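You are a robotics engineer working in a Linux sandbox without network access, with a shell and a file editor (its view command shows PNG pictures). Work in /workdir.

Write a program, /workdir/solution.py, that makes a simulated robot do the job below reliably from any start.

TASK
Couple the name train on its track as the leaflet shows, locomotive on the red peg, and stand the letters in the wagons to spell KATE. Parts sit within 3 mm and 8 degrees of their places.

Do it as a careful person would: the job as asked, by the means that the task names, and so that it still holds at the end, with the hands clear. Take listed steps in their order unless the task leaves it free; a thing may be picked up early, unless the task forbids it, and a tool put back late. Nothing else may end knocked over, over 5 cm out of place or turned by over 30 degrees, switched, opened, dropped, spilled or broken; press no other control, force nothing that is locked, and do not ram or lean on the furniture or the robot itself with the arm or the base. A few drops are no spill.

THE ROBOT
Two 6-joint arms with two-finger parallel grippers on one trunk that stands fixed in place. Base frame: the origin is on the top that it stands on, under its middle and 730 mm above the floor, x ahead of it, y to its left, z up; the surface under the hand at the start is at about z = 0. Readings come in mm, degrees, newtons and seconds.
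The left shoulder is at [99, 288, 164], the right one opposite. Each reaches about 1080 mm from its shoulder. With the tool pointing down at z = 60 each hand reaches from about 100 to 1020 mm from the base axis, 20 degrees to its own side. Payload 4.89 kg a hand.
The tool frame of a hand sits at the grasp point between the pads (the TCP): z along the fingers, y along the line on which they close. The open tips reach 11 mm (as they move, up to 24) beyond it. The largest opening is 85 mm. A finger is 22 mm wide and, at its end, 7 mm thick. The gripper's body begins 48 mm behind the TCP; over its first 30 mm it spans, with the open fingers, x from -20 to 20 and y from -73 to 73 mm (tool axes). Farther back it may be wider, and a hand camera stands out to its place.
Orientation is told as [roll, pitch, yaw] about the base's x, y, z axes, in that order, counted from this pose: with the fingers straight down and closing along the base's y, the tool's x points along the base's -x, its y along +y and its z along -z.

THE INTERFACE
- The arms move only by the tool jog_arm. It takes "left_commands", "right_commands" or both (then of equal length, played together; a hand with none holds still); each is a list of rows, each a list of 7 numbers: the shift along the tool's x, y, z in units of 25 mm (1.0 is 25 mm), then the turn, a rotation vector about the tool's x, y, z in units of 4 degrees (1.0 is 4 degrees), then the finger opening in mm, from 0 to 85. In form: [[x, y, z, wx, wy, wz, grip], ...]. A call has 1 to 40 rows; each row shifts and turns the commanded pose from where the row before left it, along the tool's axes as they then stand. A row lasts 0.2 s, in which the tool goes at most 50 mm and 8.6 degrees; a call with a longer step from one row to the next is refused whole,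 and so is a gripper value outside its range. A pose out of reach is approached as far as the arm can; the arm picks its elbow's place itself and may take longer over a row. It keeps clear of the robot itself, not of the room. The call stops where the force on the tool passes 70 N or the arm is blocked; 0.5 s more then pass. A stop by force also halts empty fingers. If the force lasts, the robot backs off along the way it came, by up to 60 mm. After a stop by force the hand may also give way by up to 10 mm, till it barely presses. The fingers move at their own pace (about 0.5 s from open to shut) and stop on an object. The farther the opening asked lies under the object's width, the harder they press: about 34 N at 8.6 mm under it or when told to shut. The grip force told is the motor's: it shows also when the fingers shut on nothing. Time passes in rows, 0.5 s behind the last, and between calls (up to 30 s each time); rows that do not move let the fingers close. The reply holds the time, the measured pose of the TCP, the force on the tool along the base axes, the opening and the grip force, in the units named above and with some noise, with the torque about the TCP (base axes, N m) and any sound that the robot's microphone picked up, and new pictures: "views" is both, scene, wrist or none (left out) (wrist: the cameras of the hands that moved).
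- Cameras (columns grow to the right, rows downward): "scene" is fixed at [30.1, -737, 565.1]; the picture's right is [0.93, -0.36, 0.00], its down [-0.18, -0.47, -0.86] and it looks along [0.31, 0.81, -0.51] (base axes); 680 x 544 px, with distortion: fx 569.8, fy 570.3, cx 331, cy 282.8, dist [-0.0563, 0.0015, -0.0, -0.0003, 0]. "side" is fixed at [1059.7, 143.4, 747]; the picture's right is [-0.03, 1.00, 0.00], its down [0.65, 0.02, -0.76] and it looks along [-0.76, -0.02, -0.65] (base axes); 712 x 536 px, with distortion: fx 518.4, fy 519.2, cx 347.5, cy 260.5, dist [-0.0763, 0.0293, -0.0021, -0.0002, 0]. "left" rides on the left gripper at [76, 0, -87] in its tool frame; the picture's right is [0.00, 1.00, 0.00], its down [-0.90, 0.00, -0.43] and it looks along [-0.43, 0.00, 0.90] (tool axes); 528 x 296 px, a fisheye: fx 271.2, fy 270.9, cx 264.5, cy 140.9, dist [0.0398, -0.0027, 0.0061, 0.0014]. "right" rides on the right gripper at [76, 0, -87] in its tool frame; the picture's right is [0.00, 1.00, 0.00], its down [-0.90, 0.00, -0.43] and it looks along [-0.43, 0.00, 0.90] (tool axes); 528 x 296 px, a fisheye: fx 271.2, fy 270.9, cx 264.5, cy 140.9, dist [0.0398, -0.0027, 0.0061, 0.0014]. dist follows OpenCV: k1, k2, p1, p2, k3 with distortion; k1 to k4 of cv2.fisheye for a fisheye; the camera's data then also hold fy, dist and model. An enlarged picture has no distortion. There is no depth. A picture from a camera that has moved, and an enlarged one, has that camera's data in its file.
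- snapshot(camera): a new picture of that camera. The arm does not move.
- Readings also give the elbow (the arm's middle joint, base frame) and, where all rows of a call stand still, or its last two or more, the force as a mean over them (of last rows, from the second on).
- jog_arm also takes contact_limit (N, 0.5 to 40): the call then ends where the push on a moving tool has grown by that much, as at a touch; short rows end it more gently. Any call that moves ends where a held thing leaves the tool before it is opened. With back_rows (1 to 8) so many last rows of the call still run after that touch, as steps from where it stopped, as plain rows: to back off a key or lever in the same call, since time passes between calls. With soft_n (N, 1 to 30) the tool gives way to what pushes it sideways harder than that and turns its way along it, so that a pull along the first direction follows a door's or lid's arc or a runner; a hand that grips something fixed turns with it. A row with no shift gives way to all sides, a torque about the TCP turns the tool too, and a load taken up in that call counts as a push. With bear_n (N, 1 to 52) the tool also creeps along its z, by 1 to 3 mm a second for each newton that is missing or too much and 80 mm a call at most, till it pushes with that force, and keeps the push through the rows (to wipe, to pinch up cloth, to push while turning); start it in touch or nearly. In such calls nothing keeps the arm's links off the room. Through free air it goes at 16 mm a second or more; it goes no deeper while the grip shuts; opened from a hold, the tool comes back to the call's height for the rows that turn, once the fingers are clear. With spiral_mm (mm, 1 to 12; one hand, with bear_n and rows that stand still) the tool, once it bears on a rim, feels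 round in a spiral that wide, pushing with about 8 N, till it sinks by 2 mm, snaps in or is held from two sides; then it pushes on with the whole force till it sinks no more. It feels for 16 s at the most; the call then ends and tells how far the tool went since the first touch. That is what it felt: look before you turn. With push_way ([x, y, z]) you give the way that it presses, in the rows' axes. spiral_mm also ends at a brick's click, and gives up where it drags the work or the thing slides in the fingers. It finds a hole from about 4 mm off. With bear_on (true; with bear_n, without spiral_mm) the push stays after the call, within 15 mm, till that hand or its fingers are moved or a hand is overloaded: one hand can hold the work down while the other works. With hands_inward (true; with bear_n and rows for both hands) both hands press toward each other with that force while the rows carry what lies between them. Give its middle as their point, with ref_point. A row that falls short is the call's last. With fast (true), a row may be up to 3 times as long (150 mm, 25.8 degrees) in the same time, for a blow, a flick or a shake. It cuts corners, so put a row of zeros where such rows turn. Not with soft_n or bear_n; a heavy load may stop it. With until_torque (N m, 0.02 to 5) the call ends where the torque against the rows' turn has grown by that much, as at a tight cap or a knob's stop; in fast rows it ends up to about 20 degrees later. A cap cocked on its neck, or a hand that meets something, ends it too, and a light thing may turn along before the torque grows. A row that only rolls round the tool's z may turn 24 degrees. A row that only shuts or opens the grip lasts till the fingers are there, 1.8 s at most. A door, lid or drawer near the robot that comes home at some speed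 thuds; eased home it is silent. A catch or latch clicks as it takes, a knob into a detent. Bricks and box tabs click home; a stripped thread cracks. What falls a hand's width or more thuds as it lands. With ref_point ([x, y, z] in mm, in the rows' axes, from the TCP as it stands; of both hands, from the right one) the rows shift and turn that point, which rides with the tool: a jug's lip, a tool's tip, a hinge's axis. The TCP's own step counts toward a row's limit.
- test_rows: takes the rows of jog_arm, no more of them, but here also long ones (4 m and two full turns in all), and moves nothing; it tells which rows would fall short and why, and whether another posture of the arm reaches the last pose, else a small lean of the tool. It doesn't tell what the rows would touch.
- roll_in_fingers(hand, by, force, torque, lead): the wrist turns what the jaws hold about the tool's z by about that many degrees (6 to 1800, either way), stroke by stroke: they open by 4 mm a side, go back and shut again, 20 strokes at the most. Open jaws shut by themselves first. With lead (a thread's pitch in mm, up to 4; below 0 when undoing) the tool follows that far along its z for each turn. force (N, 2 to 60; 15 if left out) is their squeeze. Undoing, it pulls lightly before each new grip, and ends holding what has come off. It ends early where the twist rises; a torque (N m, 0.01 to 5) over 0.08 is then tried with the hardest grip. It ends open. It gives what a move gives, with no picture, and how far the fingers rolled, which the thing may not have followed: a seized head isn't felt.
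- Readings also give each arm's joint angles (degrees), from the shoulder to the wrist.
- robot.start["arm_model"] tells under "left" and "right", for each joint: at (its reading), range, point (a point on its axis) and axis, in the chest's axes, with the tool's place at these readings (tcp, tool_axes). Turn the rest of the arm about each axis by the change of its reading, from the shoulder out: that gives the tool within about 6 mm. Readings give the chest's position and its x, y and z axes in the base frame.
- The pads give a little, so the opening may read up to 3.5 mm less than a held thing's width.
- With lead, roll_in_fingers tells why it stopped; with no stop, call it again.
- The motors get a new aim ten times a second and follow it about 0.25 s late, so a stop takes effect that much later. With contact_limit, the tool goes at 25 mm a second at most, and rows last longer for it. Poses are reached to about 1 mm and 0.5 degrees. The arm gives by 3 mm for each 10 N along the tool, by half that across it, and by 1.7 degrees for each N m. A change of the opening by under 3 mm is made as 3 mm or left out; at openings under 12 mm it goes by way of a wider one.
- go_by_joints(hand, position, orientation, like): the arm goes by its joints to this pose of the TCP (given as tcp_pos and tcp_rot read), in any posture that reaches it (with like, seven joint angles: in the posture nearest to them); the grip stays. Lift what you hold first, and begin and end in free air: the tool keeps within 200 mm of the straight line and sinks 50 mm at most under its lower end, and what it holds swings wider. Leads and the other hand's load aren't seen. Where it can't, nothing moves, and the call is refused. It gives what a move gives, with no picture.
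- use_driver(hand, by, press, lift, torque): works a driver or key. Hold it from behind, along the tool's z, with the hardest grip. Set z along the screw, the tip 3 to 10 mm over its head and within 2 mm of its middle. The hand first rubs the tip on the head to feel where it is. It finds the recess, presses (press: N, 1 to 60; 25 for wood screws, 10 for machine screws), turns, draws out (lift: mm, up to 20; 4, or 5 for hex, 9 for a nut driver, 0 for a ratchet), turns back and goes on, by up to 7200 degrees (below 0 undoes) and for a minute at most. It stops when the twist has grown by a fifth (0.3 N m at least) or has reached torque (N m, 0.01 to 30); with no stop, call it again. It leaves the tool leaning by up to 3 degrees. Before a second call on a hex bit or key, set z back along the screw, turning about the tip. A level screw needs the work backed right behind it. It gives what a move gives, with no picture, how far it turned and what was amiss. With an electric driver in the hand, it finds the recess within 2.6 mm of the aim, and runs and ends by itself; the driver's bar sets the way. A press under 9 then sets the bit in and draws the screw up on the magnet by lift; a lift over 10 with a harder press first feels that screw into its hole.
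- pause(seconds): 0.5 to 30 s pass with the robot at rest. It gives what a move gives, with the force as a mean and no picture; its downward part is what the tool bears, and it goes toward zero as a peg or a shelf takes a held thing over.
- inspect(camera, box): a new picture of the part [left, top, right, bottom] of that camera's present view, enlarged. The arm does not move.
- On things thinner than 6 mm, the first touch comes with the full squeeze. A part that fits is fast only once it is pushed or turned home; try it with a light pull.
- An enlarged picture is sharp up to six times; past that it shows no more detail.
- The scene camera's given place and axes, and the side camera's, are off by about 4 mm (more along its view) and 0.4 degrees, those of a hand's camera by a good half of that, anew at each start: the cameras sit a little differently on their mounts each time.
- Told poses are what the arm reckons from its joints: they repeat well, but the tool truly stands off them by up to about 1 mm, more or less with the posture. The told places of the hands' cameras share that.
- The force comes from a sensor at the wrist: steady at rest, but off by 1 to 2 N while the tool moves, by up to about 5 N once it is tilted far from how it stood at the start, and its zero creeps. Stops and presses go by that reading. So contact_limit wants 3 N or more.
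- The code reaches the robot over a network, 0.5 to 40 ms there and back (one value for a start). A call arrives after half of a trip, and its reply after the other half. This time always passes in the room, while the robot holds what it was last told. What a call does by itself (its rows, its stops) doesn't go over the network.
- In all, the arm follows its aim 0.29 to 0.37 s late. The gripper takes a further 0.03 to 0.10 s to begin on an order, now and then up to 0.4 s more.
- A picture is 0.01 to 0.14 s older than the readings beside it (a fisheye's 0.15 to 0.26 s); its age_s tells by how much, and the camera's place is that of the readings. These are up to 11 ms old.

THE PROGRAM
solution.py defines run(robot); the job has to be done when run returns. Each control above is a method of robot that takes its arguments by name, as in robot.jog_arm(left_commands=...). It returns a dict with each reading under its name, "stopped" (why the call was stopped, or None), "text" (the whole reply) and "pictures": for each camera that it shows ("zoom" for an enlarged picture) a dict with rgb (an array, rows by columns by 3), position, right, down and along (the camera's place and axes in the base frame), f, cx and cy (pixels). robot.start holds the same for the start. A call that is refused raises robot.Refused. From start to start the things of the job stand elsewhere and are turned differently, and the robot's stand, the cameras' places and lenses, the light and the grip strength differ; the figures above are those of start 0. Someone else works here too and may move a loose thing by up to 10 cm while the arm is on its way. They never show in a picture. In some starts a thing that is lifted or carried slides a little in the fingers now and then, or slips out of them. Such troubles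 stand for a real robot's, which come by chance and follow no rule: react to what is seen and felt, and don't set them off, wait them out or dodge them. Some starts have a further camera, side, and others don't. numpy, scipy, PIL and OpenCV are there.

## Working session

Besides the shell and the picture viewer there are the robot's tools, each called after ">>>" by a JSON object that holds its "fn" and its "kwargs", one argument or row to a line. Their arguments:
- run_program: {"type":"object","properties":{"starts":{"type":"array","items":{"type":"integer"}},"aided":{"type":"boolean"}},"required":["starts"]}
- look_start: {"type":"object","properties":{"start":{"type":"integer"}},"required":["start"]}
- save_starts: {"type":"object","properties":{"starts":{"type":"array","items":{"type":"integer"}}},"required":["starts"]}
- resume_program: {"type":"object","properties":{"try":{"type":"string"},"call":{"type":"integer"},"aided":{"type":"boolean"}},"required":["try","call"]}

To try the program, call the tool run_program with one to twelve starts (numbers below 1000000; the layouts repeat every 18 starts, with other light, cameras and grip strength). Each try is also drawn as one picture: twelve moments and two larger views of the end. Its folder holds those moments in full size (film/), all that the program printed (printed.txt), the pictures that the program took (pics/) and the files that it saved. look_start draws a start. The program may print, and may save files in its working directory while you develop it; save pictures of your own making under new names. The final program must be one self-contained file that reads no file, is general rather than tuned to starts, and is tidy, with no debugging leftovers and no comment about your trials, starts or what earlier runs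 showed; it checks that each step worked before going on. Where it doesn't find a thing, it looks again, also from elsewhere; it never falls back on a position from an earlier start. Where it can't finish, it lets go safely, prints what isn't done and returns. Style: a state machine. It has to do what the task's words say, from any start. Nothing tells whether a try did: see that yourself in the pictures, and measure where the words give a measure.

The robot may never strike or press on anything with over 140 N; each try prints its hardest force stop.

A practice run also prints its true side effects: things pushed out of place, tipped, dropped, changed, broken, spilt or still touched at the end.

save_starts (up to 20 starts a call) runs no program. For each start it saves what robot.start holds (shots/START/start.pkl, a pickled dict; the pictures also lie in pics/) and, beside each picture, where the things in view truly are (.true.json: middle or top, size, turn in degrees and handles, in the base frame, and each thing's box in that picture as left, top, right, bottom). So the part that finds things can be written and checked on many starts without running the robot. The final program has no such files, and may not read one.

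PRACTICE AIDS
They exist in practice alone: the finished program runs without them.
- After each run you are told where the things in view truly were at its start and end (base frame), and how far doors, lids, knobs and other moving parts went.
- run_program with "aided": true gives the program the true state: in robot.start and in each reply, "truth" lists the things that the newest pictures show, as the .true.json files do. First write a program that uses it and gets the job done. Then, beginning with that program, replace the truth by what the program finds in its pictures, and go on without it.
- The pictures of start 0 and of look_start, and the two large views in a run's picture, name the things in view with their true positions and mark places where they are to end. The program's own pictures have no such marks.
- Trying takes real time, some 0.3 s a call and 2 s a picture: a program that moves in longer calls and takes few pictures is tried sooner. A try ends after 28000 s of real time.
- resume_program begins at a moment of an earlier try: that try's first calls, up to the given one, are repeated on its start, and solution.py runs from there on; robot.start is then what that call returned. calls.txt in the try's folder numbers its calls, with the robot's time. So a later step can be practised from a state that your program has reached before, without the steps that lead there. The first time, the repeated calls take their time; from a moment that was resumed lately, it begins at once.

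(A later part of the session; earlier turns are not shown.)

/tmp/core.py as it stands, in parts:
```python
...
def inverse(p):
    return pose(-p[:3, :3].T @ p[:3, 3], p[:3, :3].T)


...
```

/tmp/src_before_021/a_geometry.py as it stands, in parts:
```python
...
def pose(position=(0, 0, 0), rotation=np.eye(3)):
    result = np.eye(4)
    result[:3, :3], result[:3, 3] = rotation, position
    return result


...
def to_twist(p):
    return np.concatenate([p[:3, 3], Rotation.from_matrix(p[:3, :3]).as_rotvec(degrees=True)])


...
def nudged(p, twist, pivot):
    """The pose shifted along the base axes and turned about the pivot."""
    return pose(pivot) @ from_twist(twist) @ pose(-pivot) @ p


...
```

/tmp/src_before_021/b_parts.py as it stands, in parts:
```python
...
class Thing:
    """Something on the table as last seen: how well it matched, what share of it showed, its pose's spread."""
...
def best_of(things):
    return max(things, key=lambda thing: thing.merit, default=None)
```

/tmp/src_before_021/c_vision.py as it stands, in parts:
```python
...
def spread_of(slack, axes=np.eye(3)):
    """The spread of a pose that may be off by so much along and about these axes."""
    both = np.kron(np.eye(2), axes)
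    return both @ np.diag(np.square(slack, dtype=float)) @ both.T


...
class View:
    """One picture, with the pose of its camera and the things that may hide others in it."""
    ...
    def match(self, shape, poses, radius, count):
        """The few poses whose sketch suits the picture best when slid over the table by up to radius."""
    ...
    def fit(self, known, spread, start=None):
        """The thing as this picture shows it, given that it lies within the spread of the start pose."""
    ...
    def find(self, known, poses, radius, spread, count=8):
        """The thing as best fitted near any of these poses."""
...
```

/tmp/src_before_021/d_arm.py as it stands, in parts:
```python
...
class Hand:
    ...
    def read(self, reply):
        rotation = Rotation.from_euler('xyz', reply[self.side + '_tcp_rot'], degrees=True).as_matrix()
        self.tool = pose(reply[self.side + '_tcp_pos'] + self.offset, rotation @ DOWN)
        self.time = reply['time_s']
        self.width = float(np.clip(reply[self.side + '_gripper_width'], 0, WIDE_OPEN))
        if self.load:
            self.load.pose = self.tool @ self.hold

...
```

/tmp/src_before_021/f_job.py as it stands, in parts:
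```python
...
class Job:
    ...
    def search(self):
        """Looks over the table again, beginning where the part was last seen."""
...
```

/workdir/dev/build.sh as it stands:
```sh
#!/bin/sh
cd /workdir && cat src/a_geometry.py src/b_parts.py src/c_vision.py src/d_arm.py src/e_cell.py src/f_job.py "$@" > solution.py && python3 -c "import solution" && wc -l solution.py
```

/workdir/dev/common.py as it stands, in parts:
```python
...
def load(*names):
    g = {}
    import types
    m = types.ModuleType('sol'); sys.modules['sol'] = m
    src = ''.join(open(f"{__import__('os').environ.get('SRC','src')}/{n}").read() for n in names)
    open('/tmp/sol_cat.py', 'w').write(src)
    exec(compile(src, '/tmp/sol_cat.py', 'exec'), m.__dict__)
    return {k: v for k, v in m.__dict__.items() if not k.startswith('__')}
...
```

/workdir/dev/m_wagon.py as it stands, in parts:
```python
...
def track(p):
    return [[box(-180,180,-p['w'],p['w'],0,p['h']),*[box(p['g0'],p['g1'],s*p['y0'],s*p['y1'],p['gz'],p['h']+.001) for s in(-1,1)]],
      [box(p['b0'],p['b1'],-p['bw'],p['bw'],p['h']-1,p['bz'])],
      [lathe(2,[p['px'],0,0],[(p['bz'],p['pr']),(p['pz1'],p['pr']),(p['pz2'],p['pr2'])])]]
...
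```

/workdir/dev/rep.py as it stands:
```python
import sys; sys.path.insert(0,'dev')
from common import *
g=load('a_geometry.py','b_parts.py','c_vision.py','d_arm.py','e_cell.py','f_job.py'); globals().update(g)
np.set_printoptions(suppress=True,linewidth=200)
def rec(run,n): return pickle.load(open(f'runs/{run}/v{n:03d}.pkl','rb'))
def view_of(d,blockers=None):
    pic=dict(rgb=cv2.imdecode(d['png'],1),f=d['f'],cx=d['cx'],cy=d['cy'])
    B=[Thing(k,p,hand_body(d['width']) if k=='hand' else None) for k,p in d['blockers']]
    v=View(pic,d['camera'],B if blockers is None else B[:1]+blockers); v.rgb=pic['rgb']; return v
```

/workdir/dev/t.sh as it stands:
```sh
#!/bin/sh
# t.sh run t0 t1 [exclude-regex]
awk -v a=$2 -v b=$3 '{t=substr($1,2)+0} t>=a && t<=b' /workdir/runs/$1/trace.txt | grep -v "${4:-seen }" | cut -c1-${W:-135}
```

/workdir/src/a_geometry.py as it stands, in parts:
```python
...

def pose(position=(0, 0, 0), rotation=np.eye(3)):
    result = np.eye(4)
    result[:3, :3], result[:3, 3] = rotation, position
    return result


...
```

```bash
cd /workdir && dev/build.sh && for f in runs/*/trace.txt; do grep -B4 -A1 "held thing left" $f | grep -v "seen \|fit \|find \|view " | cut -c1-120 | sed "s|^|$(echo $f | cut -d/ -f2) |"; done | grep -v "grip \|unreach" | cut -c1-130 | head -170
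```

```text
1853 solution.py
009_start24 [233]   feel left to [431.8 375.   56.2] off [1.  0.6 0.9] F [-0.5, 0.5, 0.0]
009_start24 [237]   feel left to [432.8 375.6  71.1] off [-0.3 -0.  -0.4] F [-0.8, -0.1, -0.4]
009_start24 [237] PUT_IN_PLACE step 2 call 132 
009_start24 [238]   STOPPED stopped in row 4 (left hand): the held thing left the tool; the commanded pose is now the measured one
009_start24 [238] RECOVER step 2 call 134 the arm was stopped on its way
009_start24 --
009_start24 [312]   STOPPED stopped in row 3 (right hand): the held thing left the tool; the commanded pose is now the measured on
009_start24 [312]   feel right to [357.4  72.4  72.2] off [-0.3  0.1  0.4] F [0.2, -0.9, 0.5]
009_start27 [226]   feel left to [505.2 215.4  43.9] off [ 0.5 -0.2  0.9] F [-0.3, -0.3, 0.2]
009_start27 [230]   feel left to [505.8 215.1  58.8] off [-0.2  0.2 -0.5] F [-0.2, -0.2, -0.6]
009_start27 [230] PUT_IN_PLACE step 2 call 131 
009_start27 [231]   STOPPED stopped in row 5 (left hand): the held thing left the tool; the commanded pose is now the measured one
009_start27 [231] RECOVER step 2 call 133 the arm was stopped on its way
010_start32 [368]   feel right to [206.2 422.6  53.7] off [0.6 0.  0.6] F [-0.8, 0.3, 0.9]
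010_start32 [371]   feel right to [206.2 422.6  67.7] off [0.5 0.  0.5] F [0.0, 0.2, -0.7]
010_start32 [371] PUT_IN_PLACE step 3 call 196 
010_start32 [375]   STOPPED stopped in row 13 (right hand): the held thing left the tool; the commanded pose is now the measured o
010_start32 [375]   SOUND ['heard: thud']
011_start51 [139]   feel left to [490.8 294.6  46. ] off [ 0.9 -0.2  0.8] F [0.0, 0.0, -0.2]
011_start51 [142]   feel left to [491.6 294.5  60.7] off [ 0.  -0.1  0.2] F [0.4, -0.3, -1.1]
011_start51 [142] PUT_IN_PLACE step 0 call 78 
011_start51 [143]   STOPPED stopped in row 5 (left hand): the held thing left the tool; the commanded pose is now the measured one
011_start51 [143] RECOVER step 0 call 80 the arm was stopped on its way
011_start51 --
011_start51 [168]   feel left to [458.7 268.   46. ] off [ 0.5 -0.2 -0.2] F [0.2, 0.7, 0.5]
011_start51 [172]   feel left to [458.7 268.   60. ] off [ 0.3 -0.3  0.3] F [0.1, 0.7, -0.7]
011_start51 [172] SET_DOWN step 0 call 97 the arm was stopped on its way
011_start51 [174]   STOPPED stopped in row 4 (left hand): the held thing left the tool; the commanded pose is now the measured one
011_start51 [174] RECOVER step 0 call 99 the arm was stopped on its way
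012_start44 [331]   feel left to [542.6 279.5  25.1] off [-0.7  1.1  0.5] F [1.0, 0.1, 0.2]
012_start44 [335]   feel left to [541.9 280.5  39.6] off [ 0.2 -0.3  0. ] F [0.0, 0.0, -0.5]
012_start44 [335] SET_DOWN step 3 call 198 the arm was stopped on its way
012_start44 [340]   STOPPED stopped in row 22 (left hand): the held thing left the tool; the commanded pose is now the measured on
012_start44 [340] RECOVER step 3 call 200 the arm was stopped on its way
012_start46 [1157]   feel right to [ 301.3 -466.7   72.6] off [ 0.8  0.8 -0. ] F [0.8, -0.8, -0.4]
012_start46 [1161]   feel right to [ 276.5 -466.7   47.9] off [-0.1  0.1 -0.3] F [0.3, -0.8, 0.2]
012_start46 [1164]   STOPPED stopped in row 5 (right hand): the held thing left the tool; the commanded pose is now the measured o
012_start46 [1164]   feel right to [ 276.6 -466.8   61.9] off [-0.3  0.5 -3.3] F [1.0, -0.7, -1.2]
012_start46 --
012_start46 [1195]   feel right to [ 289.1 -466.4   76.1] off [0.6 0.  0.2] F [0.4, -0.5, 0.3]
012_start46 [1199]   feel right to [ 268.7 -466.3   47.6] off [0.4 0.3 0.1] F [0.7, -0.5, -0.2]
012_start46 [1202]   STOPPED stopped in row 7 (right hand): the held thing left the tool; the commanded pose is now the measured o
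012_start46 [1202]   feel right to [ 266.5 -466.4   61.5] off [1.8 0.  0.4] F [3.1, -0.9, -1.5]
012_start46 --
012_start46 [1240]   feel right to [ 284.  -469.2   77.8] off [ 0.   0.  -0.2] F [0.8, -0.8, -0.3]
012_start46 [1244]   feel right to [ 263.9 -468.8   49.1] off [-0.1 -0.2 -0. ] F [0.5, -0.2, 0.1]
012_start46 [1246]   STOPPED stopped in row 6 (right hand): the held thing left the tool; the commanded pose is now the measured o
012_start46 [1246]   feel right to [ 261.6 -468.8   62.9] off [ 0.3 -0.2  0.4] F [0.6, -0.5, -1.0]
012_start46 --
012_start46 [1282]   feel right to [ 275.  -469.7   75. ] off [ 0.8 -0.  -0.5] F [0.6, -0.5, 0.0]
012_start46 [1286]   feel right to [ 254.6 -469.3   46.6] off [0.1 0.8 0.4] F [0.8, -0.7, -0.3]
012_start46 [1289]   STOPPED stopped in row 7 (right hand): the held thing left the tool; the commanded pose is now the measured o
012_start46 [1289]   feel right to [ 252.4 -468.5   60.8] off [ 0.7 -0.5  0.5] F [3.0, -0.8, -1.4]
012_start46 [1289] RECOVER step 6 call 734 the part has left the fingers
012_start46 [1290]   STOPPED stopped in row 3 (right hand): the held thing left the tool; the commanded pose is now the measured o
012_start46 --
012_start46 [1372]   feel right to [ 257.9 -472.4   75.6] off [-0.3  0.1 -0. ] F [0.6, -0.4, 0.2]
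012_start46 [1376]   feel right to [ 237.4 -471.2   47.2] off [-0.1  0.2  0.4] F [0.8, -0.4, 0.2]
012_start46 [1379]   STOPPED stopped in row 7 (right hand): the held thing left the tool; the commanded pose is now the measured o
012_start46 [1379]   feel right to [ 235.2 -471.1   61.1] off [ 0.4 -0.   0.2] F [3.3, 0.1, -0.8]
012_start46 [1379] RECOVER step 6 call 774 the part has left the fingers
012_start46 [1380]   STOPPED stopped in row 3 (right hand): the held thing left the tool; the commanded pose is now the measured o
012_start51 [157]   feel left to [490.9 294.1  45.7] off [-0.   0.2 -0.9] F [0.3, -0.2, -0.4]
012_start51 [160]   feel left to [490.8 294.3  58.7] off [ 0.1 -0.   0.1] F [0.3, -0.1, -1.1]
012_start51 [160] PUT_IN_PLACE step 0 call 79 
012_start51 [162]   STOPPED stopped in row 6 (left hand): the held thing left the tool; the commanded pose is now the measured one
012_start51 [162] RECOVER step 0 call 81 the arm was stopped on its way
012_start51 --
012_start51 [906]   feel left to [155.5 -35.7  50.2] off [ 0.  -0.7 -0.2] F [-0.3, 2.9, -0.6]
012_start51 [910]   feel left to [145.  -13.   25.8] off [-0.  -0.9  0.2] F [-0.1, 2.8, -0.6]
012_start51 [911]   STOPPED stopped in row 1 (left hand): the held thing left the tool; the commanded pose is now the measured one
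012_start51 --
012_start51 [1046]   feel right to [ 441.4 -108.2   60.6] off [-0.3  0.9  0. ] F [0.6, 0.3, 0.0]
012_start51 [1051]   feel right to [ 441.3 -107.9   25.6] off [-0.1 -1.5  0.5] F [0.2, 0.7, -0.3]
012_start51 [1054]   STOPPED stopped in row 7 (right hand): the held thing left the tool; the commanded pose is now the measured o
012_start51 [1054]   feel right to [ 441.2 -109.3   40.1] off [ 0.1  1.  -0.1] F [0.0, 0.6, -0.9]
013_start51 [264]   feel right to [163.6 299.5  48.4] off [ 0.1  0.2 -0. ] F [-0.4, -0.3, -0.8]
013_start51 [268]   feel right to [163.6 299.5  62.4] off [0.1 0.7 0.1] F [-0.1, -0.7, -1.2]
013_start51 [268] PUT_IN_PLACE step 2 call 131 
013_start51 [271]   STOPPED stopped in row 12 (right hand): the held thing left the tool; the commanded pose is now the measured o
013_start51 [271]   SOUND ['heard: thud']
013_start66 [724]   feel left to [242.1  22.6  23.5] off [ 1.2 -0.3  0.4] F [0.4, 1.0, 0.0]
013_start66 [728]   feel left to [243.2  22.3  37.9] off [-0.3  0.2  0.1] F [0.6, 0.4, -0.9]
013_start66 [728] SET_DOWN step 5 call 390 the arm was stopped on its way
013_start66 [731]   STOPPED stopped in row 9 (left hand): the held thing left the tool; the commanded pose is now the measured one
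013_start66 [731]   SOUND ['heard: thud']
014_start71 [179]   feel left to [407.  311.4  57.5] off [0.5 0.3 0.2] F [0.8, -0.2, 1.0]
014_start71 [183]   feel left to [406.9 311.4  71.5] off [-0.1  0.1 -0.4] F [1.0, 0.0, 0.0]
014_start71 [183] PUT_IN_PLACE step 0 call 80 
014_start71 [184]   STOPPED stopped in row 5 (left hand): the held thing left the tool; the commanded pose is now the measured one
014_start71 [184] RECOVER step 0 call 82 the arm was stopped on its way
016_start75 [332]   feel right to [171.4 280.1  52.6] off [ 0.8 -1.3 -1.3] F [-0.4, -1.0, 0.5]
016_start75 [335]   feel right to [172.2 278.8  65.3] off [-0.3 -0.2  1. ] F [-0.5, -0.3, -0.9]
016_start75 [335] PUT_IN_PLACE step 3 call 177 
016_start75 [337]   STOPPED stopped in row 10 (right hand): the held thing left the tool; the commanded pose is now the measured o
016_start75 [337]   SOUND ['heard: thud']
016_start75 --
016_start75 [715]   feel right to [ 315.8 -415.1   49.3] off [-0.4  0.3  0.8] F [0.4, -0.5, -0.4]
016_start75 [718]   feel right to [ 315.3 -414.9   64.1] off [-0.2 -0.  -0.3] F [0.4, 0.8, -0.4]
016_start75 [718] PUT_IN_PLACE step 7 call 380 
016_start75 [722]   STOPPED stopped in row 17 (right hand): the held thing left the tool; the commanded pose is now the measured o
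016_start75 [722] RECOVER step 7 call 382 the arm was stopped on its way
016_start86 [414]   feel left to [366.2 474.8  56.1] off [0.3 0.  0.5] F [-0.1, -0.2, 0.3]
016_start86 [418]   feel left to [366.2 474.9  70.1] off [ 0.3 -0.2 -0. ] F [-0.5, 0.1, -0.5]
016_start86 [418] PUT_IN_PLACE step 4 call 202 
016_start86 [419]   STOPPED stopped in row 4 (left hand): the held thing left the tool; the commanded pose is now the measured one
016_start86 [419] RECOVER step 4 call 204 the arm was stopped on its way
017_start73 [1326]   feel right to [ 308.9 -225.9   25.5] off [-0.5 -0.5 -0.1] F [-1.1, -1.2, 0.8]
017_start73 [1330]   feel right to [ 308.9 -225.9   39.5] off [-0.8 -0.6  0.8] F [-1.2, -0.2, -0.3]
017_start73 [1330] SET_DOWN step 8 call 766 
017_start73 [1331]   STOPPED stopped in row 4 (right hand): the held thing left the tool; the commanded pose is now the measured o
017_start73 [1331] RECOVER step 8 call 768 the arm was stopped on its way
017_start74 [959]   feel right to [ 261.9 -174.3   45. ] off [-0.  -0.   0.5] F [-0.3, -0.1, 0.0]
017_start74 [962]   feel right to [ 261.8 -174.2   59. ] off [ 0.1 -0.1 -0. ] F [-0.7, 0.4, -0.6]
017_start74 [962] PUT_IN_PLACE step 7 call 509 
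017_start74 [965]   STOPPED stopped in row 10 (right hand): the held thing left the tool; the commanded pose is now the measured o
017_start74 [965] RECOVER step 7 call 511 the arm was stopped on its way
017_start78 [293]   feel left to [433.1 377.2  91. ] off [-0.1 -0.4  0. ] F [0.0, -0.1, 0.1]
017_start78 [297]   feel left to [433.  377.2  56. ] off [ 0.3 -0.3  0.4] F [0.2, -0.8, -0.1]
017_start78 [300]   feel left to [433.1 377.2  70. ] off [-0.1 -0.5  0.2] F [0.2, 0.1, -1.4]
017_start78 [303]   STOPPED stopped in row 8 (left hand): the held thing left the tool; the commanded pose is now the measured one
017_start78 [303]   SOUND ['heard: thud']
017_start79 [1132]   feel left to [467.5 -72.5  26.9] off [-0.7 -0.2  0.1] F [0.4, -0.2, -0.5]
017_start79 [1135]   feel left to [467.5 -72.5  40.9] off [-0.7 -0.2  0.2] F [0.2, 0.0, -0.7]
017_start79 [1135] SET_DOWN step 8 call 590 
017_start79 [1138]   STOPPED stopped in row 13 (left hand): the held thing left the tool; the commanded pose is now the measured o
017_start79 [1138]   SOUND ['heard: thud']
017_start83 [586]   feel left to [228.5  -1.6  38.3] off [ 0.4 -0.1  0.4] F [-0.1, -2.5, 0.8]
017_start83 [589]   feel left to [228.5  -1.6  52.3] off [ 0.5  0.1 -0. ] F [-0.8, -2.5, 0.5]
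017_start83 [589] SET_DOWN step 5 call 367 
017_start83 [594]   STOPPED stopped in row 21 (left hand): the held thing left the tool; the commanded pose is now the measured on
017_start83 [594]   SOUND ['heard: thud']
017_start83 --
017_start83 [813]   STOPPED stopped in row 4 (right hand): the held thing left the tool; the commanded pose is now the measured on
017_start83 [813]   feel right to [ 171.2 -136.2   64.2] off [0.7 0.3 6.5] F [0.0, 3.6, 0.3]
017_start83 --
017_start83 [1166]   feel right to [ 449.3 -316.2   47.8] off [-0.2 -0.4  0.4] F [0.9, 1.4, 0.5]
017_start83 [1169]   feel right to [ 449.3 -316.5   61.8] off [-0.3 -0.1  0.5] F [0.0, 1.6, 0.2]
017_start83 [1169] PUT_IN_PLACE step 8 call 689 
017_start83 [1172]   STOPPED stopped in row 12 (right hand): the held thing left the tool; the commanded pose is now the measured 
017_start83 [1172] RECOVER step 8 call 691 the arm was stopped on its way
019_start90 [477]   feel left to [323.9 423.1  55.8] off [ 0.   0.1 -0.7] F [-0.3, -0.5, 0.4]
019_start90 [481]   feel left to [324.  423.1  69.8] off [-0.2 -0.2 -1. ] F [-0.3, -1.0, -0.8]
019_start90 [481] PUT_IN_PLACE step 3 call 237 
019_start90 [487]   STOPPED stopped in row 27 (left hand): the held thing left the tool; the commanded pose is now the measured on
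019_start90 [487]   SOUND ['heard: thud']
019_start90 --
019_start90 [851]   feel right to [441.3 108.6  29.6] off [ 0.3 -0.7  0. ] F [-0.9, 0.8, -0.5]
019_start90 [854]   feel right to [441.3 108.6  43.6] off [-0.4  0.   0. ] F [-0.5, 0.8, -1.0]
019_start90 [854] SET_DOWN step 7 call 445 
019_start90 [856]   STOPPED stopped in row 5 (right hand): the held thing left the tool; the commanded pose is now the measured on
019_start90 [856] RECOVER step 7 call 447 the arm was stopped on its way
019_start90 --
019_start90 [974]   feel left to [239.   28.8  45. ] off [0.5 0.3 0.8] F [-1.0, -0.5, -1.1]
019_start90 [977]   feel left to [239.5  29.   59.8] off [ 0.  -0.1 -1.1] F [-0.5, -0.4, -1.8]
019_start90 [977] PUT_IN_PLACE step 7 call 515 
019_start90 [981]   STOPPED stopped in row 17 (left hand): the held thing left the tool; the commanded pose is now the measured on
019_start90 [981] RECOVER step 7 call 517 the arm was stopped on its way
019_start98 [275] CHOOSE step 0 call 125 
019_start98 [275] RESUME step 0 call 125 
019_start98 [275] PUT_IN_PLACE step 0 call 125 
019_start98 [281]   travel right [ 125. -150.  650.] tilt 0 True
019_start98 [284]   STOPPED stopped in row 14 (left hand): the held thing left the tool; the commanded pose is now the measured on
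019_start98 [284]   SOUND ['heard: thud']
019_start98 --
019_start98 [698]   feel left to [173.  100.1  47.9] off [ 0.7 -0.   0.3] F [0.7, 1.8, 0.5]
019_start98 [702]   feel left to [172.9 100.   61.9] off [-0.   0.7 -0. ] F [0.5, 1.6, -0.7]
019_start98 [702] PUT_IN_PLACE step 0 call 332 
019_start98 [704]   STOPPED stopped in row 8 (left hand): the held thing left the tool; the commanded pose is now the measured one
019_start98 [704]   SOUND ['heard: thud']
```

```bash
cd /workdir && ls dev shots | tr '\n' ' '; echo; grep -l "resume\|start.pkl" dev/*.py; diff <(tail -n +1800 runs/018_start88/solution.py) <(tail -n +1800 runs/017_start88/solution.py) | head -60; W=140 dev/t.sh 019_start96 225 300
```

```text
dev: a.png an_mast.py an_mast2.py an_reach.py an_reach2.py an_reach3.py b.png build.sh common.py ed.py falls1.pkl falls2.pkl h_cal.py h_col.py h_flip.py h_load.py h_rev.py h_sup.py lib0.py loco_fit.pkl m.sh m0.png m1.png m_let.py m_wagon.py meas.py mk_falls.py mk_real.py mont.py o_drop.py o_fall.py o_grasp.py o_move.py o_plan.py r.sh real.pkl rep.py slid.py summ.py t.sh t_mast.py t_reach.py t_survey.py trace.py track_fit.pkl v_board.py v_disc.py v_leaflet.py v_survey.py v_sv2.py wagon_fit.pkl x.py  shots: 0 1 10 11 12 13 14 15 16 17 2 3 4 5 6 7 8 9 
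dev/o_plan.py
dev/summ.py
dev/trace.py
0a1,174
>         """Goes on with a part that is still in hand: to its place once more, else to a free spot."""
>         self.setbacks += 1
>         if self.setbacks == 1 and self.plan.stop is None and self.can_go_home():
>             return self.put_in_place
>         return self.set_down if self.setbacks < 6 else self.finish
> 
>     def inspect(self):
>         """Looks at the track and at each part of the train; what is not in its place counts as loose again."""
>         views = (self.look_at_peg() for _ in range(3))
>         if not any(self.train.sight(view, 0) for view in views if view):
>             return self.find_track
>         for step, part in sorted(self.train.parts.items()):
>             views = (self.place.look(part.middle, 70, 260, 35, part.sides) for _ in range(3))
>             if step in self.train.parts and not any(self.train.shows_home(view, step, part) for view in views if view):
>                 self.place.loose += self.train.take_out(step)
>                 self.troubles[step] = 'the part is not in its place'
>         self.inspected = True
>         return self.choose
> 
>     def finish(self):
>         """Puts down what is still held, takes the hands away, and tells what is not done."""
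>         for hand in sorted(self.place.hands, key=lambda hand: hand.tool[2, 3]):
>             with contextlib.suppress(Mishap, self.robot.Refused):
>                 if hand.load:
>                     hand.feel_to(shifted(hand.aim, -hand.load.corners[:, 2].min() * Z), 2, 5)
>                     self.release(hand)
>                 self.place.park(hand)
>         for step, kind in enumerate(STEPS):
>             if not self.train or step not in self.train.parts:
>                 name = f'wagon {step}' if kind == 'wagon' else f'letter {kind}' if kind in WORD else kind
>                 print(f'Not done: {name}:', self.troubles.get(step if self.train else None, 'an earlier step was not done'))
> 
> 
> def views_round(place):
>     """This place, then all places from which the table is looked over, the nearest first."""
>     return [place[:2], *sorted(FIRST_VIEWS + FURTHER_VIEWS, key=lambda spot: np.linalg.norm(spot - place[:2]))]
> 
> 
> def run(robot):
>     Job(robot).run()
> 
> 
> # ---- dev tracing
> import time as _time, pickle as _pickle, sys as _sys
> DEV_SECONDS, DEV_EXTRA = 1700, 24
> DEV_DRAG = 0.35
> DEV_LETGO = (0.1, 0.8, 3)  # chance per carry of a vehicle, of a letter, and most times: practice of the recovery
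> np.set_printoptions(suppress=True, linewidth=200)
> _T = dict(n=0, t=0.0, view=None, items=[], log=open('trace.txt', 'w'), truth=None, t0=_time.time())
> def _log(*a):
>     print(f"[{_T['t']:.0f}]", *a, file=_T['log'], flush=True)
> def _desc(t):
>     R = t.pose[:3, :3]
>     return f"{t.kind} {t.middle.round(1)} yaw {np.degrees(np.arctan2(R[1,0],R[0,0])):.1f} tilt {t.tilt:.1f}"
> def _flush():
>     v = _T['view']
>     if v is None: return
>     im = cv2.resize(v._rgb, None, fx=1.5, fy=1.5, interpolation=cv2.INTER_CUBIC)
>     for kind, p, known, text in _T['items']:
[230]   travel left [342. 207.  97.] tilt 0 True
[230]   view 27
[230]     fit locomotive s0.59 sh0.50 d [ 0.03 -0.26  0.16 -0.15  0.03  0.06]
[230]     fit locomotive s0.54 sh0.51 d [ 0.25 -0.31  2.88 -0.16  0.3   0.01]
[230]     fit locomotive s0.30 sh0.50 d [ 0.82  0.11  4.14  0.19 -0.07  0.35]
[230]     find locomotive s0.59 sh0.50 d [ 0.05 -0.26  0.21 -0.18 -0.02  0.09]
[230]     fit track s0.77 sh0.21 d [ 0.13 -0.23  0.17 -0.01  0.01 -0.05]
[233]   feel left to [342.4 207.3  69.6] off [-0.7 -0.2 -0.1] F [0.0, -0.2, -0.2]
[233]   view 28
[233]     fit locomotive s0.59 sh0.52 d [-0.03 -0.37 -0.02 -0.18  0.19 -0.09]
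[233]     fit locomotive s0.58 sh0.52 d [ 0.21 -0.38  2.9  -0.1   0.34 -0.11]
[233]     fit locomotive s0.32 sh0.53 d [ 1.05  0.17  4.23  0.27 -0.27  0.4 ]
[233]     find locomotive s0.59 sh0.53 d [ 0.01  0.   -0.27  0.03  0.15  0.01]
[233]     fit track s0.77 sh0.17 d [ 0.24 -0.26  0.32 -0.01  0.01 -0.03]
[235]   feel left to [342.5 213.4  70. ] off [-0.5  0.1  0.5] F [1.0, 0.2, 0.1]
[235]   view 29
[235]     fit locomotive s0.59 sh0.52 d [-0.02 -0.36 -0.   -0.21  0.16 -0.05]
[235]     fit locomotive s0.57 sh0.52 d [ 0.2  -0.37  3.02 -0.21  0.28 -0.09]
[235]     fit locomotive s0.32 sh0.55 d [ 1.05 -0.04  4.38  0.05 -0.39  0.23]
[235]     find locomotive s0.59 sh0.52 d [ 0.02 -0.07 -0.09 -0.09  0.04 -0.07]
[235]     fit track s0.74 sh0.15 d [-0.01 -0.4   0.29 -0.01  0.01 -0.03]
[239]   STOPPED stopped in row 15 (left hand): the force on the tool changed by as much as was asked; the commanded pose now lies on the row
[239]   feel left to [342.5 213.4  54.9] off [ 0.1 -0.3  2.4] F [0.9, -0.1, 0.6]
[239]   view 30
[239]     fit locomotive s0.58 sh0.50 d [-0.03 -0.39  0.02 -0.29  0.18 -0.01]
[239]     fit locomotive s0.57 sh0.50 d [ 0.19 -0.42  2.99 -0.28  0.33 -0.08]
[239]     fit locomotive s0.17 sh0.52 d [0.29 0.12 3.95 0.07 0.2  0.32]
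[239]     find locomotive s0.58 sh0.50 d [ 0.02 -0.08 -0.1  -0.14  0.08 -0.01]
[239]     fit track s0.81 sh0.14 d [ 0.22  0.    0.23 -0.01  0.01 -0.03]
[239]   home? True locomotive [ 0.01  0.57  0.52  0.01  0.16 -0.06]
[239] LET_GO step 0 call 108 
[241]   grip 33 -> 33.2 F [0.3, 0.1, 0.4]
[244]   feel left to [342.3 213.1 107.3] off [-0.2 -0.2 -0.5] F [0.6, 0.2, 0.5]
[244]   view 31
[244]     fit track s0.81 sh0.34 d [ 0.35 -0.1   0.23 -0.    0.   -0.05]
[244]     fit locomotive s0.56 sh0.98 d [ 0.15  0.32  0.11 -0.11  0.33 -0.18]
[244]   home? True locomotive [ 0.15  0.32  0.11 -0.11  0.33 -0.18]
[244] ACCEPT step 0 call 111 
[244] CHOOSE step 0 call 111 
[244] EXAMINE step 1 call 111 wagon [211.4 180.1  18. ] yaw 152.6 tilt 1.5 up [-0.01 -0.02  1.  ]
[248]   travel left [260. 227. 189.] tilt 19 True
[249]   grip 85 -> 85.0 F [0.1, -0.5, 0.6]
[249]   view 32
[249]     find wagon s0.71 sh1.00 d [-0.93 -0.14 -2.5   1.53 -0.64 -0.46]
[249]     fit wagon s0.24 sh1.00 d [-0.86  1.4  -0.21 -3.32  3.43  5.12]
[249]     fit wagon s0.16 sh1.00 d [ 0.15  0.31  1.38  5.91 -2.52  1.59]
[249]     fit wagon s0.56 sh1.00 d [-0.05 -0.04 -0.1   0.05  0.02 -0.07]
[249] MAKE_PLAN step 1 call 115 wagon [212.6 180.1  15.5] yaw 152.2 tilt 0.1 up [0. 0. 1.]
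[256]   travel left [125. 150. 650.] tilt 0 True
[256] PICK step 1 call 119 right w26 o48 cost 0.0 z [ 0.  0. -1.] x [-1.  0.  0.] stop None
[261]   travel right [212. 181.  99.] tilt 0 True
[261]   view 33
[261]     find wagon s0.68 sh1.00 d [ 0.02  0.5   0.08 -0.08  0.    0.19]
[261]     fit wagon s0.65 sh1.00 d [ 0.21  0.48 -0.41 -0.1   0.04  0.15]
[263]   feel right to [211.4 180.2  78.9] off [ 0.2  0.4 -0.7] F [0.0, 0.5, 0.4]
[267]   feel right to [211.4 180.2  43.9] off [-0.1  0.4 -0.7] F [-0.1, 0.2, 0.6]
[269]   grip 0 -> 26.0 F [0.1, 0.1, 1.2]
[271]   feel right to [211.4 180.3  57.9] off [-0.1  0.3 -1.1] F [-0.1, 0.5, -0.2]
[271] PUT_IN_PLACE step 1 call 126 
[279]   travel right [350. 128.  95.] tilt 0 True
[279]   view 34
[279]     fit wagon s0.65 sh0.75 d [-0.3  -0.01  0.4   0.19 -0.14 -0.05]
[279]     fit wagon s0.55 sh0.77 d [-0.02  0.    3.47  0.17 -0.19 -0.01]
[279]     fit wagon s0.41 sh0.78 d [0.26 0.14 4.92 0.43 0.8  0.04]
[279]     find wagon s0.67 sh0.74 d [-0.51  0.    0.72  0.23 -0.1  -0.05]
[279]     fit track s0.79 sh0.17 d [ 0.01  0.05  0.31  0.   -0.02 -0.05]
[279]     fit locomotive s0.77 sh0.15 d [-0.    0.49  0.04 -0.05 -0.04  0.06]
[282]   feel right to [350.2 128.2  66.7] off [0.  0.9 0.4] F [0.0, -0.1, 0.1]
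[282]   view 35
[282]     fit wagon s0.66 sh0.70 d [-0.28 -0.    0.43  0.25 -0.14 -0.03]
[282]     fit wagon s0.60 sh0.70 d [ 0.04  0.05  3.49  0.39 -0.24 -0.  ]
[282]     fit wagon s0.44 sh0.74 d [0.37 0.08 4.88 0.33 0.72 0.  ]
[282]     find wagon s0.67 sh0.70 d [-0.23  0.    0.37  0.07  0.07  0.01]
[282]     fit track s0.72 sh0.19 d [ 0.01  0.09  0.36  0.   -0.02 -0.07]
[282]     fit locomotive s0.95 sh0.11 d [-0.28  0.53  0.02 -0.08 -0.01 -0.01]
[284]   feel right to [349.9 134.9  67.3] off [-0.5 -0.3 -0.3] F [-0.1, 0.3, 0.1]
[284]   view 36
[284]     fit wagon s0.60 sh0.65 d [-0.28 -0.03  0.38  0.11 -0.06  0.03]
[284]     fit wagon s0.54 sh0.65 d [ 0.09 -0.03  3.37  0.19 -0.21  0.06]
[284]     fit wagon s0.11 sh0.62 d [-0.18 -0.03  1.45  0.17 -0.33  0.07]
[284]     find wagon s0.64 sh0.62 d [-0.31 -0.01  0.36 -0.09  0.18  0.04]
[284]     fit track s0.77 sh0.18 d [ 0.01  0.15  0.28  0.   -0.02 -0.06]
[284]     fit locomotive s0.62 sh0.24 d [ 0.05  0.43 -0.02 -0.09  0.05 -0.05]
[288]   feel right to [349.9 134.9  53.1] off [0.  0.  1.4] F [-1.0, -1.1, 5.1]
[288]   view 37
[288]     fit wagon s0.50 sh0.44 d [ 0.05 -0.06  0.21  0.22 -0.22 -0.  ]
[288]     fit wagon s0.48 sh0.45 d [ 0.56 -0.04  3.11  0.3  -0.36  0.03]
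[288]     fit wagon s0.23 sh0.41 d [-0.38 -0.07 -0.6   0.16 -0.01  0.34]
[288]     find wagon s0.57 sh0.44 d [ 1.08  0.08 -1.14  0.45  1.73  0.09]
[288]     fit track s0.73 sh0.17 d [ 0.01  0.11  0.4   0.01 -0.02 -0.1 ]
[288]     fit locomotive s0.09 sh0.28 d [0.24 0.52 0.   0.07 0.02 0.04]
[288]   home? True wagon [-0.27 -0.06 -0.01 -0.09 -0.11 -0.08]
[288] LET_GO step 1 call 135 
[290]   grip 36 -> 35.6 F [-0.1, 0.2, 0.7]
[293]   feel right to [350.2 134.9 104.5] off [-0.2 -0.1 -2. ] F [0.3, 0.1, -0.1]
[293]   view 38
[293]     fit track s0.78 sh0.26 d [ 0.01  0.15  0.35  0.   -0.02 -0.04]
[293]     fit locomotive s0.21 sh0.26 d [ 0.08  0.33  0.02 -0.04  0.01  0.28]
[293]     fit wagon s0.53 sh0.88 d [-0.98  0.09  0.36  0.04  0.11  0.01]
[293]   home? True wagon [-0.98  0.09  0.36  0.04  0.11  0.01]
[293] ACCEPT step 1 call 138 
[293] CHOOSE step 1 call 138 
[293] EXAMINE step 2 call 138 wagon [433.2 374.3  30.9] yaw 128.3 tilt 0.5 up [-0.   -0.01  1.  ]
[299]   travel right [ 125. -150.  650.] tilt 0 True
```

```bash
cd /workdir && cat > dev/x.py <<'E'
import re,glob,collections,numpy as np
S=collections.defaultdict(list)
for f in sorted(glob.glob('runs/01[1-9]*/trace.txt')):
    L=open(f).read().split('\n'); state=None; step=None
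    for i,l in enumerate(L):
        m=re.match(r'\[(\d+)\] ([A-Z_]+) step (\w+)',l)
        if m: state,step=m[2],m[3]
        if ' fit track' in l and state in('PUT_IN_PLACE','LET_GO','INSPECT','EXAMINE') and step not in('0','None'):
            m=re.search(r'fit (wagon|locomotive) s([\d.]+) sh([\d.]+)',L[i+1])
            if m:
                cls='w-on-loco' if step=='1' else 'w-on-w' if int(step)<5 else 'letter'
                st=state
                if state=='PUT_IN_PLACE': st='DOWN' if 'home?' in L[i+2] else 'HOVER'
                if state=='INSPECT': cls='-'
                S[st,cls].append((float(m[2]),float(m[3]),f.split('/')[1],l.split()[0]))
for k,v in sorted(S.items()):
    a=np.array([x[:2] for x in v]); print(k,len(v),'merit pct',np.percentile(a[:,0],[0,2,10,50]).round(2),'shown',np.percentile(a[:,1],[0,10,50,90]).round(2))
    low=[x for x in v if x[0]<0.40]
    print('     ',len(low),low[:14])
E
python3 dev/x.py
```

```text
('DOWN', 'letter') 185 merit pct [0.   0.41 0.5  0.56] shown [0.   0.41 0.55 0.7 ]
      4 [(0.39, 0.48, '017_start73', '[688]'), (0.37, 0.54, '017_start89', '[779]'), (0.0, 0.0, '019_start100', '[569]'), (0.0, 0.0, '019_start91', '[680]')]
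('DOWN', 'w-on-loco') 53 merit pct [0.09 0.12 0.54 0.61] shown [0.21 0.28 0.29 0.31]
      2 [(0.09, 0.28, '019_start96', '[288]'), (0.1, 0.28, '019_start96', '[852]')]
('DOWN', 'w-on-w') 153 merit pct [0.39 0.55 0.58 0.63] shown [0.47 0.47 0.48 0.62]
      1 [(0.39, 0.64, '019_start98', '[1475]')]
('EXAMINE', 'letter') 1 merit pct [0.64 0.64 0.64 0.64] shown [0.84 0.84 0.84 0.84]
      0 []
('EXAMINE', 'w-on-loco') 1 merit pct [0.23 0.23 0.23 0.23] shown [0.94 0.94 0.94 0.94]
      1 [(0.23, 0.94, '019_start96', '[862]')]
('HOVER', 'letter') 500 merit pct [0.   0.44 0.55 0.6 ] shown [0.   0.52 0.66 0.83]
      3 [(0.0, 0.0, '019_start100', '[565]'), (0.0, 0.0, '019_start91', '[674]'), (0.0, 0.0, '019_start91', '[676]')]
('HOVER', 'w-on-loco') 190 merit pct [0.5  0.52 0.59 0.7 ] shown [0.1  0.11 0.15 0.3 ]
      0 []
('HOVER', 'w-on-w') 525 merit pct [0.21 0.55 0.59 0.64] shown [0.16 0.46 0.48 0.61]
      3 [(0.21, 0.49, '012_start46', '[456]'), (0.22, 0.5, '012_start46', '[502]'), (0.27, 0.5, '019_start96', '[979]')]
('INSPECT', '-') 951 merit pct [0.19 0.52 0.57 0.64] shown [0.42 0.57 0.78 0.94]
      3 [(0.19, 0.96, '019_start96', '[598]'), (0.27, 0.98, '019_start96', '[600]'), (0.37, 0.96, '019_start96', '[604]')]
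('LET_GO', 'letter') 177 merit pct [0.4  0.48 0.54 0.6 ] shown [0.05 0.66 0.77 0.82]
      0 []
('LET_GO', 'w-on-loco') 53 merit pct [0.14 0.22 0.5  0.6 ] shown [0.23 0.27 0.29 0.32]
      2 [(0.21, 0.26, '019_start96', '[293]'), (0.14, 0.27, '019_start96', '[856]')]
('LET_GO', 'w-on-w') 152 merit pct [0.47 0.56 0.61 0.65] shown [0.46 0.47 0.5  0.63]
      0 []
```

```bash
cd /workdir && cat > dev/x.py <<'E'
import re,glob,collections,numpy as np
S=collections.defaultdict(list)
num=lambda s:np.array([float(x) for x in re.findall(r'-?\d+\.?\d*',s)])
for f in sorted(glob.glob('runs/01[1-9]*/trace.txt')):
    L=open(f).read().split('\n'); state=None; step=None; F=[]; sup=[]
    for i,l in enumerate(L):
        m=re.search(r'mount.*yaw (-?[\d.]+)',l)
        if m: yaw=np.radians(float(m[1])); tail=np.array([np.cos(yaw),np.sin(yaw),0]); side=np.array([-np.sin(yaw),np.cos(yaw),0])
        m=re.match(r'\[(\d+)\] ([A-Z_]+) step (\w+)',l)
        if m: state,step=m[2],m[3]
        if ' feel ' in l: F.append(num(l.split(' F ')[1]))
        if ' fit track' in l:
            m=re.search(r'fit (wagon|locomotive) s([\d.]+) sh([\d.]+) d (.*)',L[i+1])
            if m: sup.append(num(m[4]))
        if state=='PUT_IN_PLACE' and 'home? True' in l and step in '01234':
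            d=num(l.split('True')[1]); after=next((x for x in L[i+1:i+14] if 'home?' in x),None)
            if after is None: continue
            a=num(re.split('True|False',after)[1])
            dF=F[-1]-F[-2]
            S['0' if step=='0' else '1' if step=='1' else '2-4'].append([dF@tail,dF@side,dF[2],d[0],d[1],a[0],a[1]])
            if step=='1': print(f.split('/')[1],np.round(S['1'][-1],2))
for k,v in S.items():
    v=np.array(v); print(k,len(v),'mean',v.mean(0).round(2),'sd',v.std(0).round(2))
E
python3 dev/x.py
```

```text
011_start36 [-1.65 -0.69  3.7  -0.07  0.34 -0.19  0.18]
011_start37 [-0.5  -0.01  2.9   0.01 -0.06 -0.66 -0.14]
011_start39 [ 0.72  1.41  5.7  -0.07  0.01  0.36  0.08]
011_start40 [ 0.35  1.8   4.9   0.04 -0.81  0.32 -0.51]
011_start51 [-1.44 -1.87  6.2   0.19  0.2   0.    0.01]
012_start37 [-1.07 -1.13  5.   -0.16 -0.4  -0.59 -0.44]
012_start39 [-1.38  0.52  4.9   0.12 -0.6   0.05 -0.43]
012_start44 [-1.11 -1.84  5.6   0.78  0.13  0.48  0.09]
012_start46 [-1.6   1.15  4.1   0.52 -0.18  0.29 -0.27]
012_start51 [-0.74 -1.58  5.8   0.53 -0.62 -0.31 -0.32]
012_start54 [-0.49  0.13  1.1   0.56 -0.8  -0.14 -0.54]
013_start37 [-0.77 -1.22  5.7   0.38  0.7   0.59  0.55]
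013_start39 [ 0.84  0.52  3.4   0.77 -0.53  0.78 -0.37]
013_start46 [-1.1  -1.1   5.2   0.12  0.34  0.24  0.28]
013_start51 [-1.33 -1.37  4.9   0.73 -0.03  0.19 -0.08]
013_start58 [-0.01  1.06  4.9   0.38 -0.37  0.07 -0.27]
013_start66 [-1.89 -1.84  6.2   0.17  0.26 -0.43  0.18]
014_start39 [-0.73  0.91  5.2   0.06  0.01 -0.09  0.07]
014_start57 [0.6  0.79 3.1  0.61 0.12 0.35 0.21]
014_start63 [-0.73 -1.02  5.6   0.52 -0.24 -0.18 -0.2 ]
014_start64 [-0.78 -0.83  1.3   0.41 -0.28  0.32 -0.34]
014_start68 [ 0.87 -0.94  4.8  -0.68 -0.3  -0.67 -0.04]
014_start71 [-0.53 -1.63  5.5  -0.32  0.2   0.01  0.17]
016_start75 [ 0.74  1.21  5.8  -0.31 -0.6  -0.47 -0.24]
016_start81 [-0.72 -0.12  3.5  -0.2  -0.01 -0.03  0.04]
016_start82 [-0.31 -0.07  3.    0.41 -0.23  0.33 -0.41]
016_start84 [-1.59 -1.72  5.7   0.58  0.07 -0.17  0.15]
016_start86 [-0.91 -1.27  5.5   0.03 -0.19 -0.18 -0.11]
016_start87 [-1.32 -1.07  3.6  -0.07  0.51  0.08  0.48]
017_start72 [ 0.39 -0.23  0.9   0.32 -0.06  0.1  -0.11]
017_start73 [-1.74 -2.15  4.6   0.44 -0.23  0.22 -0.24]
017_start74 [-0.57 -0.27  4.8   0.41 -0.06  0.4  -0.04]
017_start76 [ 0.39  2.3   7.6  -0.6  -0.05 -0.74  0.13]
017_start77 [-0.67 -0.45  4.6  -0.24  0.37 -0.18  0.28]
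017_start78 [ 0.65 -1.57  5.3   0.13  0.5   0.15  0.8 ]
017_start79 [-1.   -1.    5.1   0.24  0.12 -0.1   0.16]
017_start80 [-0.86 -1.05  3.7   0.37  0.54  0.08  0.51]
017_start83 [-0.6  -1.77  5.2  -0.11 -0.09 -0.17 -0.12]
017_start85 [ 0.88 -0.71  5.4  -0.3  -0.02 -1.37 -0.01]
017_start88 [-0.41 -0.29  4.8   0.53  0.11  0.04  0.06]
017_start89 [ 0.13 -1.61  5.5  -0.35  0.54 -0.35  0.53]
019_start100 [-1.51 -1.28  6.   -0.15  0.14 -0.08 -0.03]
019_start104 [ 0.11 -0.09  1.    0.71  0.27  0.28  0.17]
019_start90 [-0.6   0.04  1.   -0.08  0.12 -0.42  0.13]
019_start91 [-1.29 -0.24  5.8  -0.01  0.06  0.02  0.23]
019_start92 [-0.02 -0.71  5.9   1.   -0.19  0.68  0.02]
019_start94 [-0.27  1.68  5.    0.04 -0.05  0.03  0.09]
019_start95 [0.02 1.   5.   0.81 0.19 0.65 0.27]
019_start96 [ 1.31 -1.03  5.   -0.27 -0.06 -0.98  0.09]
019_start97 [-0.7  -1.    4.6   0.64 -0.29 -0.34 -0.11]
019_start98 [-1.6   0.12  4.6   0.1   0.59  0.07  0.6 ]
019_start99 [-2.22 -0.84  5.1   0.31  0.14  0.11 -0.19]
0 53 mean [-0.17 -0.66  4.88  0.08  0.07  0.15  0.02] sd [0.87 0.91 1.97 0.33 0.42 0.24 0.27]
1 52 mean [-0.55 -0.44  4.6   0.19 -0.01 -0.03  0.02] sd [0.83 1.08 1.45 0.38 0.35 0.41 0.29]
2-4 152 mean [-0.67 -0.4   4.66  0.09  0.02  0.03  0.03] sd [0.86 0.99 1.56 0.27 0.3  0.26 0.26]
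```

```bash
cd /workdir && cat runs/020_start96/printed.txt | tail -12; cat runs/020_start96/pics/166_zoom.json | tr -d ' \n' | cut -c1-600; echo; cat > dev/x.py <<'E'
from rep import *
import json,glob
from PIL import Image
d=rec('019_start96',36)
B=dict((k,p) for k,p in d['blockers'])
print([k for k,p in d['blockers']])
loco=Thing('locomotive',B['locomotive']); track=Thing('track',B['track'])
for f in sorted(glob.glob('runs/020_start96/pics/*zoom.json')):
    j=json.load(open(f)); rgb=np.array(Image.open(f[:-4]+'png').convert('RGB'))
    cam=pose(j['position'],np.array([j['right'],j['down'],j['along']]).T)
    v=View(dict(rgb=rgb,f=j['f'],cx=j['cx'],cy=j['cy']),cam,[])
    t=v.find(track,[track.pose],8,spread_of([4,4,4,.3,.3,.5]),1)
    L=Thing('locomotive',t.pose@inverse(track.pose)@loco.pose)
    v.blockers=[L]
    res=[]
    for pitch in range(0,14,1):
        p=L.pose@nudged(pose(),np.r_[0,0,0,0,pitch,0],np.array([22,0,9.]))
        res.append(max(v.fit(L,spread_of([1.5,.7,.3,.4,.3,1.2],L.pose[:3,:3]),p@pose((dx,0,0))).merit for dx in (-3,0,3)))
    print(f[-13:],round(t.merit,2),np.round(res,2))
E
dev/r.sh dev/x.py 2>&1 || cat dev/r.sh
```

```text
1.85 times; it has an f, cx and cy of its own
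0 1 [351.3, 136.8, 54.4] [-0.4, -0.2, 3.0] None
1 0 [351.1, 137.2, 54.3] [-1.0, -3.5, 3.9] None
-2 0 [351.4, 136.2, 54.4] [-1.2, 1.5, 3.2] None
1 0 [351.4, 136.3, 54.4] [-0.4, 0.3, 3.0] None
0 4 [351.2, 136.0, 57.4] [-0.1, 0.4, -0.5] None
0 8 [351.3, 136.1, 65.7] [-0.1, 0.3, 0.0] None
0 -13 [351.2, 136.0, 54.3] [-0.4, -0.4, 3.3] None
{"position":[344.4,212.2,141.2],"right":[0.9956,0.0938,-0.0054],"down":[0.0871,-0.8992,0.4287],"along":[0.0353,-0.4274,-0.9034],"f":809.6,"cx":265.5,"cy":435.4,"age_s":0.238}

Traceback (most recent call last):
  File "<string>", line 1, in <module>
    import sys; sys.path.insert(0,'dev'); exec(compile(open('dev/dev/x.py').read(),'dev/x.py','exec'))
                                                       ~~~~^^^^^^^^^^^^^^^^
FileNotFoundError: [Errno 2] No such file or directory: 'dev/dev/x.py'
#!/bin/sh
# r.sh script args...
cd /workdir; f=$1; shift
python3 -c "import sys; sys.path.insert(0,'dev'); exec(compile(open('dev/$f').read(),'$f','exec'))" "$@"
```

```bash
cd /workdir && dev/r.sh x.py 2>&1
```

```text
['hand', 'track', 'locomotive', 'leaflet', 'wagon']
164_zoom.json 0.17 [0.07 0.07 0.07 0.06 0.06 0.05 0.06 0.04 0.04 0.04 0.03 0.05 0.03 0.05]
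166_zoom.json 0.11 [0.19 0.21 0.08 0.08 0.07 0.11 0.07 0.09 0.04 0.04 0.05 0.06 0.05 0.05]
168_zoom.json 0.11 [0.2  0.19 0.1  0.08 0.09 0.08 0.07 0.07 0.05 0.05 0.05 0.06 0.05 0.05]
170_zoom.json 0.12 [0.2  0.2  0.08 0.08 0.1  0.09 0.08 0.05 0.05 0.05 0.06 0.06 0.05 0.05]
172_zoom.json 0.13 [0.2  0.09 0.09 0.08 0.06 0.06 0.09 0.07 0.05 0.05 0.05 0.04 0.04 0.03]
174_zoom.json 0.12 [0.21 0.09 0.09 0.07 0.09 0.08 0.09 0.08 0.05 0.04 0.04 0.04 0.05 0.04]
176_zoom.json 0.11 [0.21 0.1  0.1  0.08 0.08 0.07 0.08 0.09 0.05 0.06 0.04 0.05 0.05 0.06]
178_zoom.json 0.12 [0.19 0.18 0.15 0.09 0.05 0.05 0.06 0.06 0.05 0.06 0.07 0.08 0.06 0.06]
180_zoom.json 0.11 [0.14 0.1  0.1  0.09 0.08 0.04 0.09 0.05 0.04 0.05 0.03 0.04 0.04 0.04]
```

```bash
cd /workdir && cat > dev/x.py <<'E'
from rep import *
import json,glob
from PIL import Image
d=rec('019_start96',37)
B=dict((k,p) for k,p in d['blockers'])
loco=Thing('locomotive',B['locomotive']); track=Thing('track',B['track'])
c0=None
for f in ['x']+sorted(glob.glob('runs/020_start96/pics/*zoom.json'))[1:]:
    if f=='x': v=view_of(d,[])
    else:
        j=json.load(open(f)); rgb=np.array(Image.open(f[:-4]+'png').convert('RGB'))
        cam=pose(j['position'],np.array([j['right'],j['down'],j['along']]).T)
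        if c0 is None: c0=cam
        v=View(dict(rgb=rgb,f=j['f'],cx=j['cx'],cy=j['cy']),cam@inverse(c0)@d['camera'],[])
    L=loco
    res=[];dx_=[]
    for pitch in range(-2,14,1):
        p=L.pose@nudged(pose(),np.r_[0,0,0,0,pitch,0],np.array([22,0,9.]))
        b=best_of(v.fit(L,spread_of([1.5,.7,.3,.4,.3,1.2],L.pose[:3,:3]),p@pose((dx,0,0))) for dx in (-3,0,3))
        res.append(b.merit); dx_.append(to_twist(inverse(p)@b.pose)[0])
    i=np.argmax(res); print(f[-13:],np.round(res,2),i-2,round(dx_[i],1))
E
dev/r.sh x.py 2>&1
```

```text
x [0.14 0.19 0.26 0.28 0.31 0.38 0.43 0.5  0.53 0.53 0.65 0.64 0.53 0.39 0.38 0.15] 8 -2.3
166_zoom.json [0.13 0.12 0.23 0.25 0.25 0.27 0.37 0.38 0.44 0.46 0.53 0.55 0.39 0.32 0.13 0.11] 9 -3.2
168_zoom.json [0.13 0.14 0.23 0.24 0.23 0.37 0.38 0.31 0.45 0.51 0.5  0.43 0.35 0.33 0.12 0.12] 7 -1.9
170_zoom.json [0.13 0.14 0.24 0.22 0.24 0.36 0.39 0.33 0.48 0.51 0.49 0.41 0.33 0.31 0.11 0.1 ] 7 -1.8
172_zoom.json [0.13 0.22 0.25 0.25 0.3  0.34 0.41 0.32 0.44 0.53 0.5  0.46 0.35 0.32 0.13 0.11] 7 -2.0
174_zoom.json [0.11 0.16 0.24 0.25 0.31 0.36 0.4  0.32 0.45 0.54 0.53 0.45 0.35 0.33 0.12 0.11] 7 -2.0
176_zoom.json [0.24 0.25 0.23 0.16 0.31 0.3  0.4  0.34 0.47 0.47 0.52 0.45 0.33 0.18 0.14 0.12] 8 -3.0
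178_zoom.json [0.19 0.28 0.29 0.3  0.31 0.32 0.4  0.36 0.48 0.53 0.51 0.46 0.33 0.33 0.21 0.17] 7 -1.4
180_zoom.json [0.21 0.27 0.28 0.27 0.35 0.4  0.34 0.41 0.57 0.54 0.5  0.37 0.33 0.14 0.13 0.12] 6 -1.8
```

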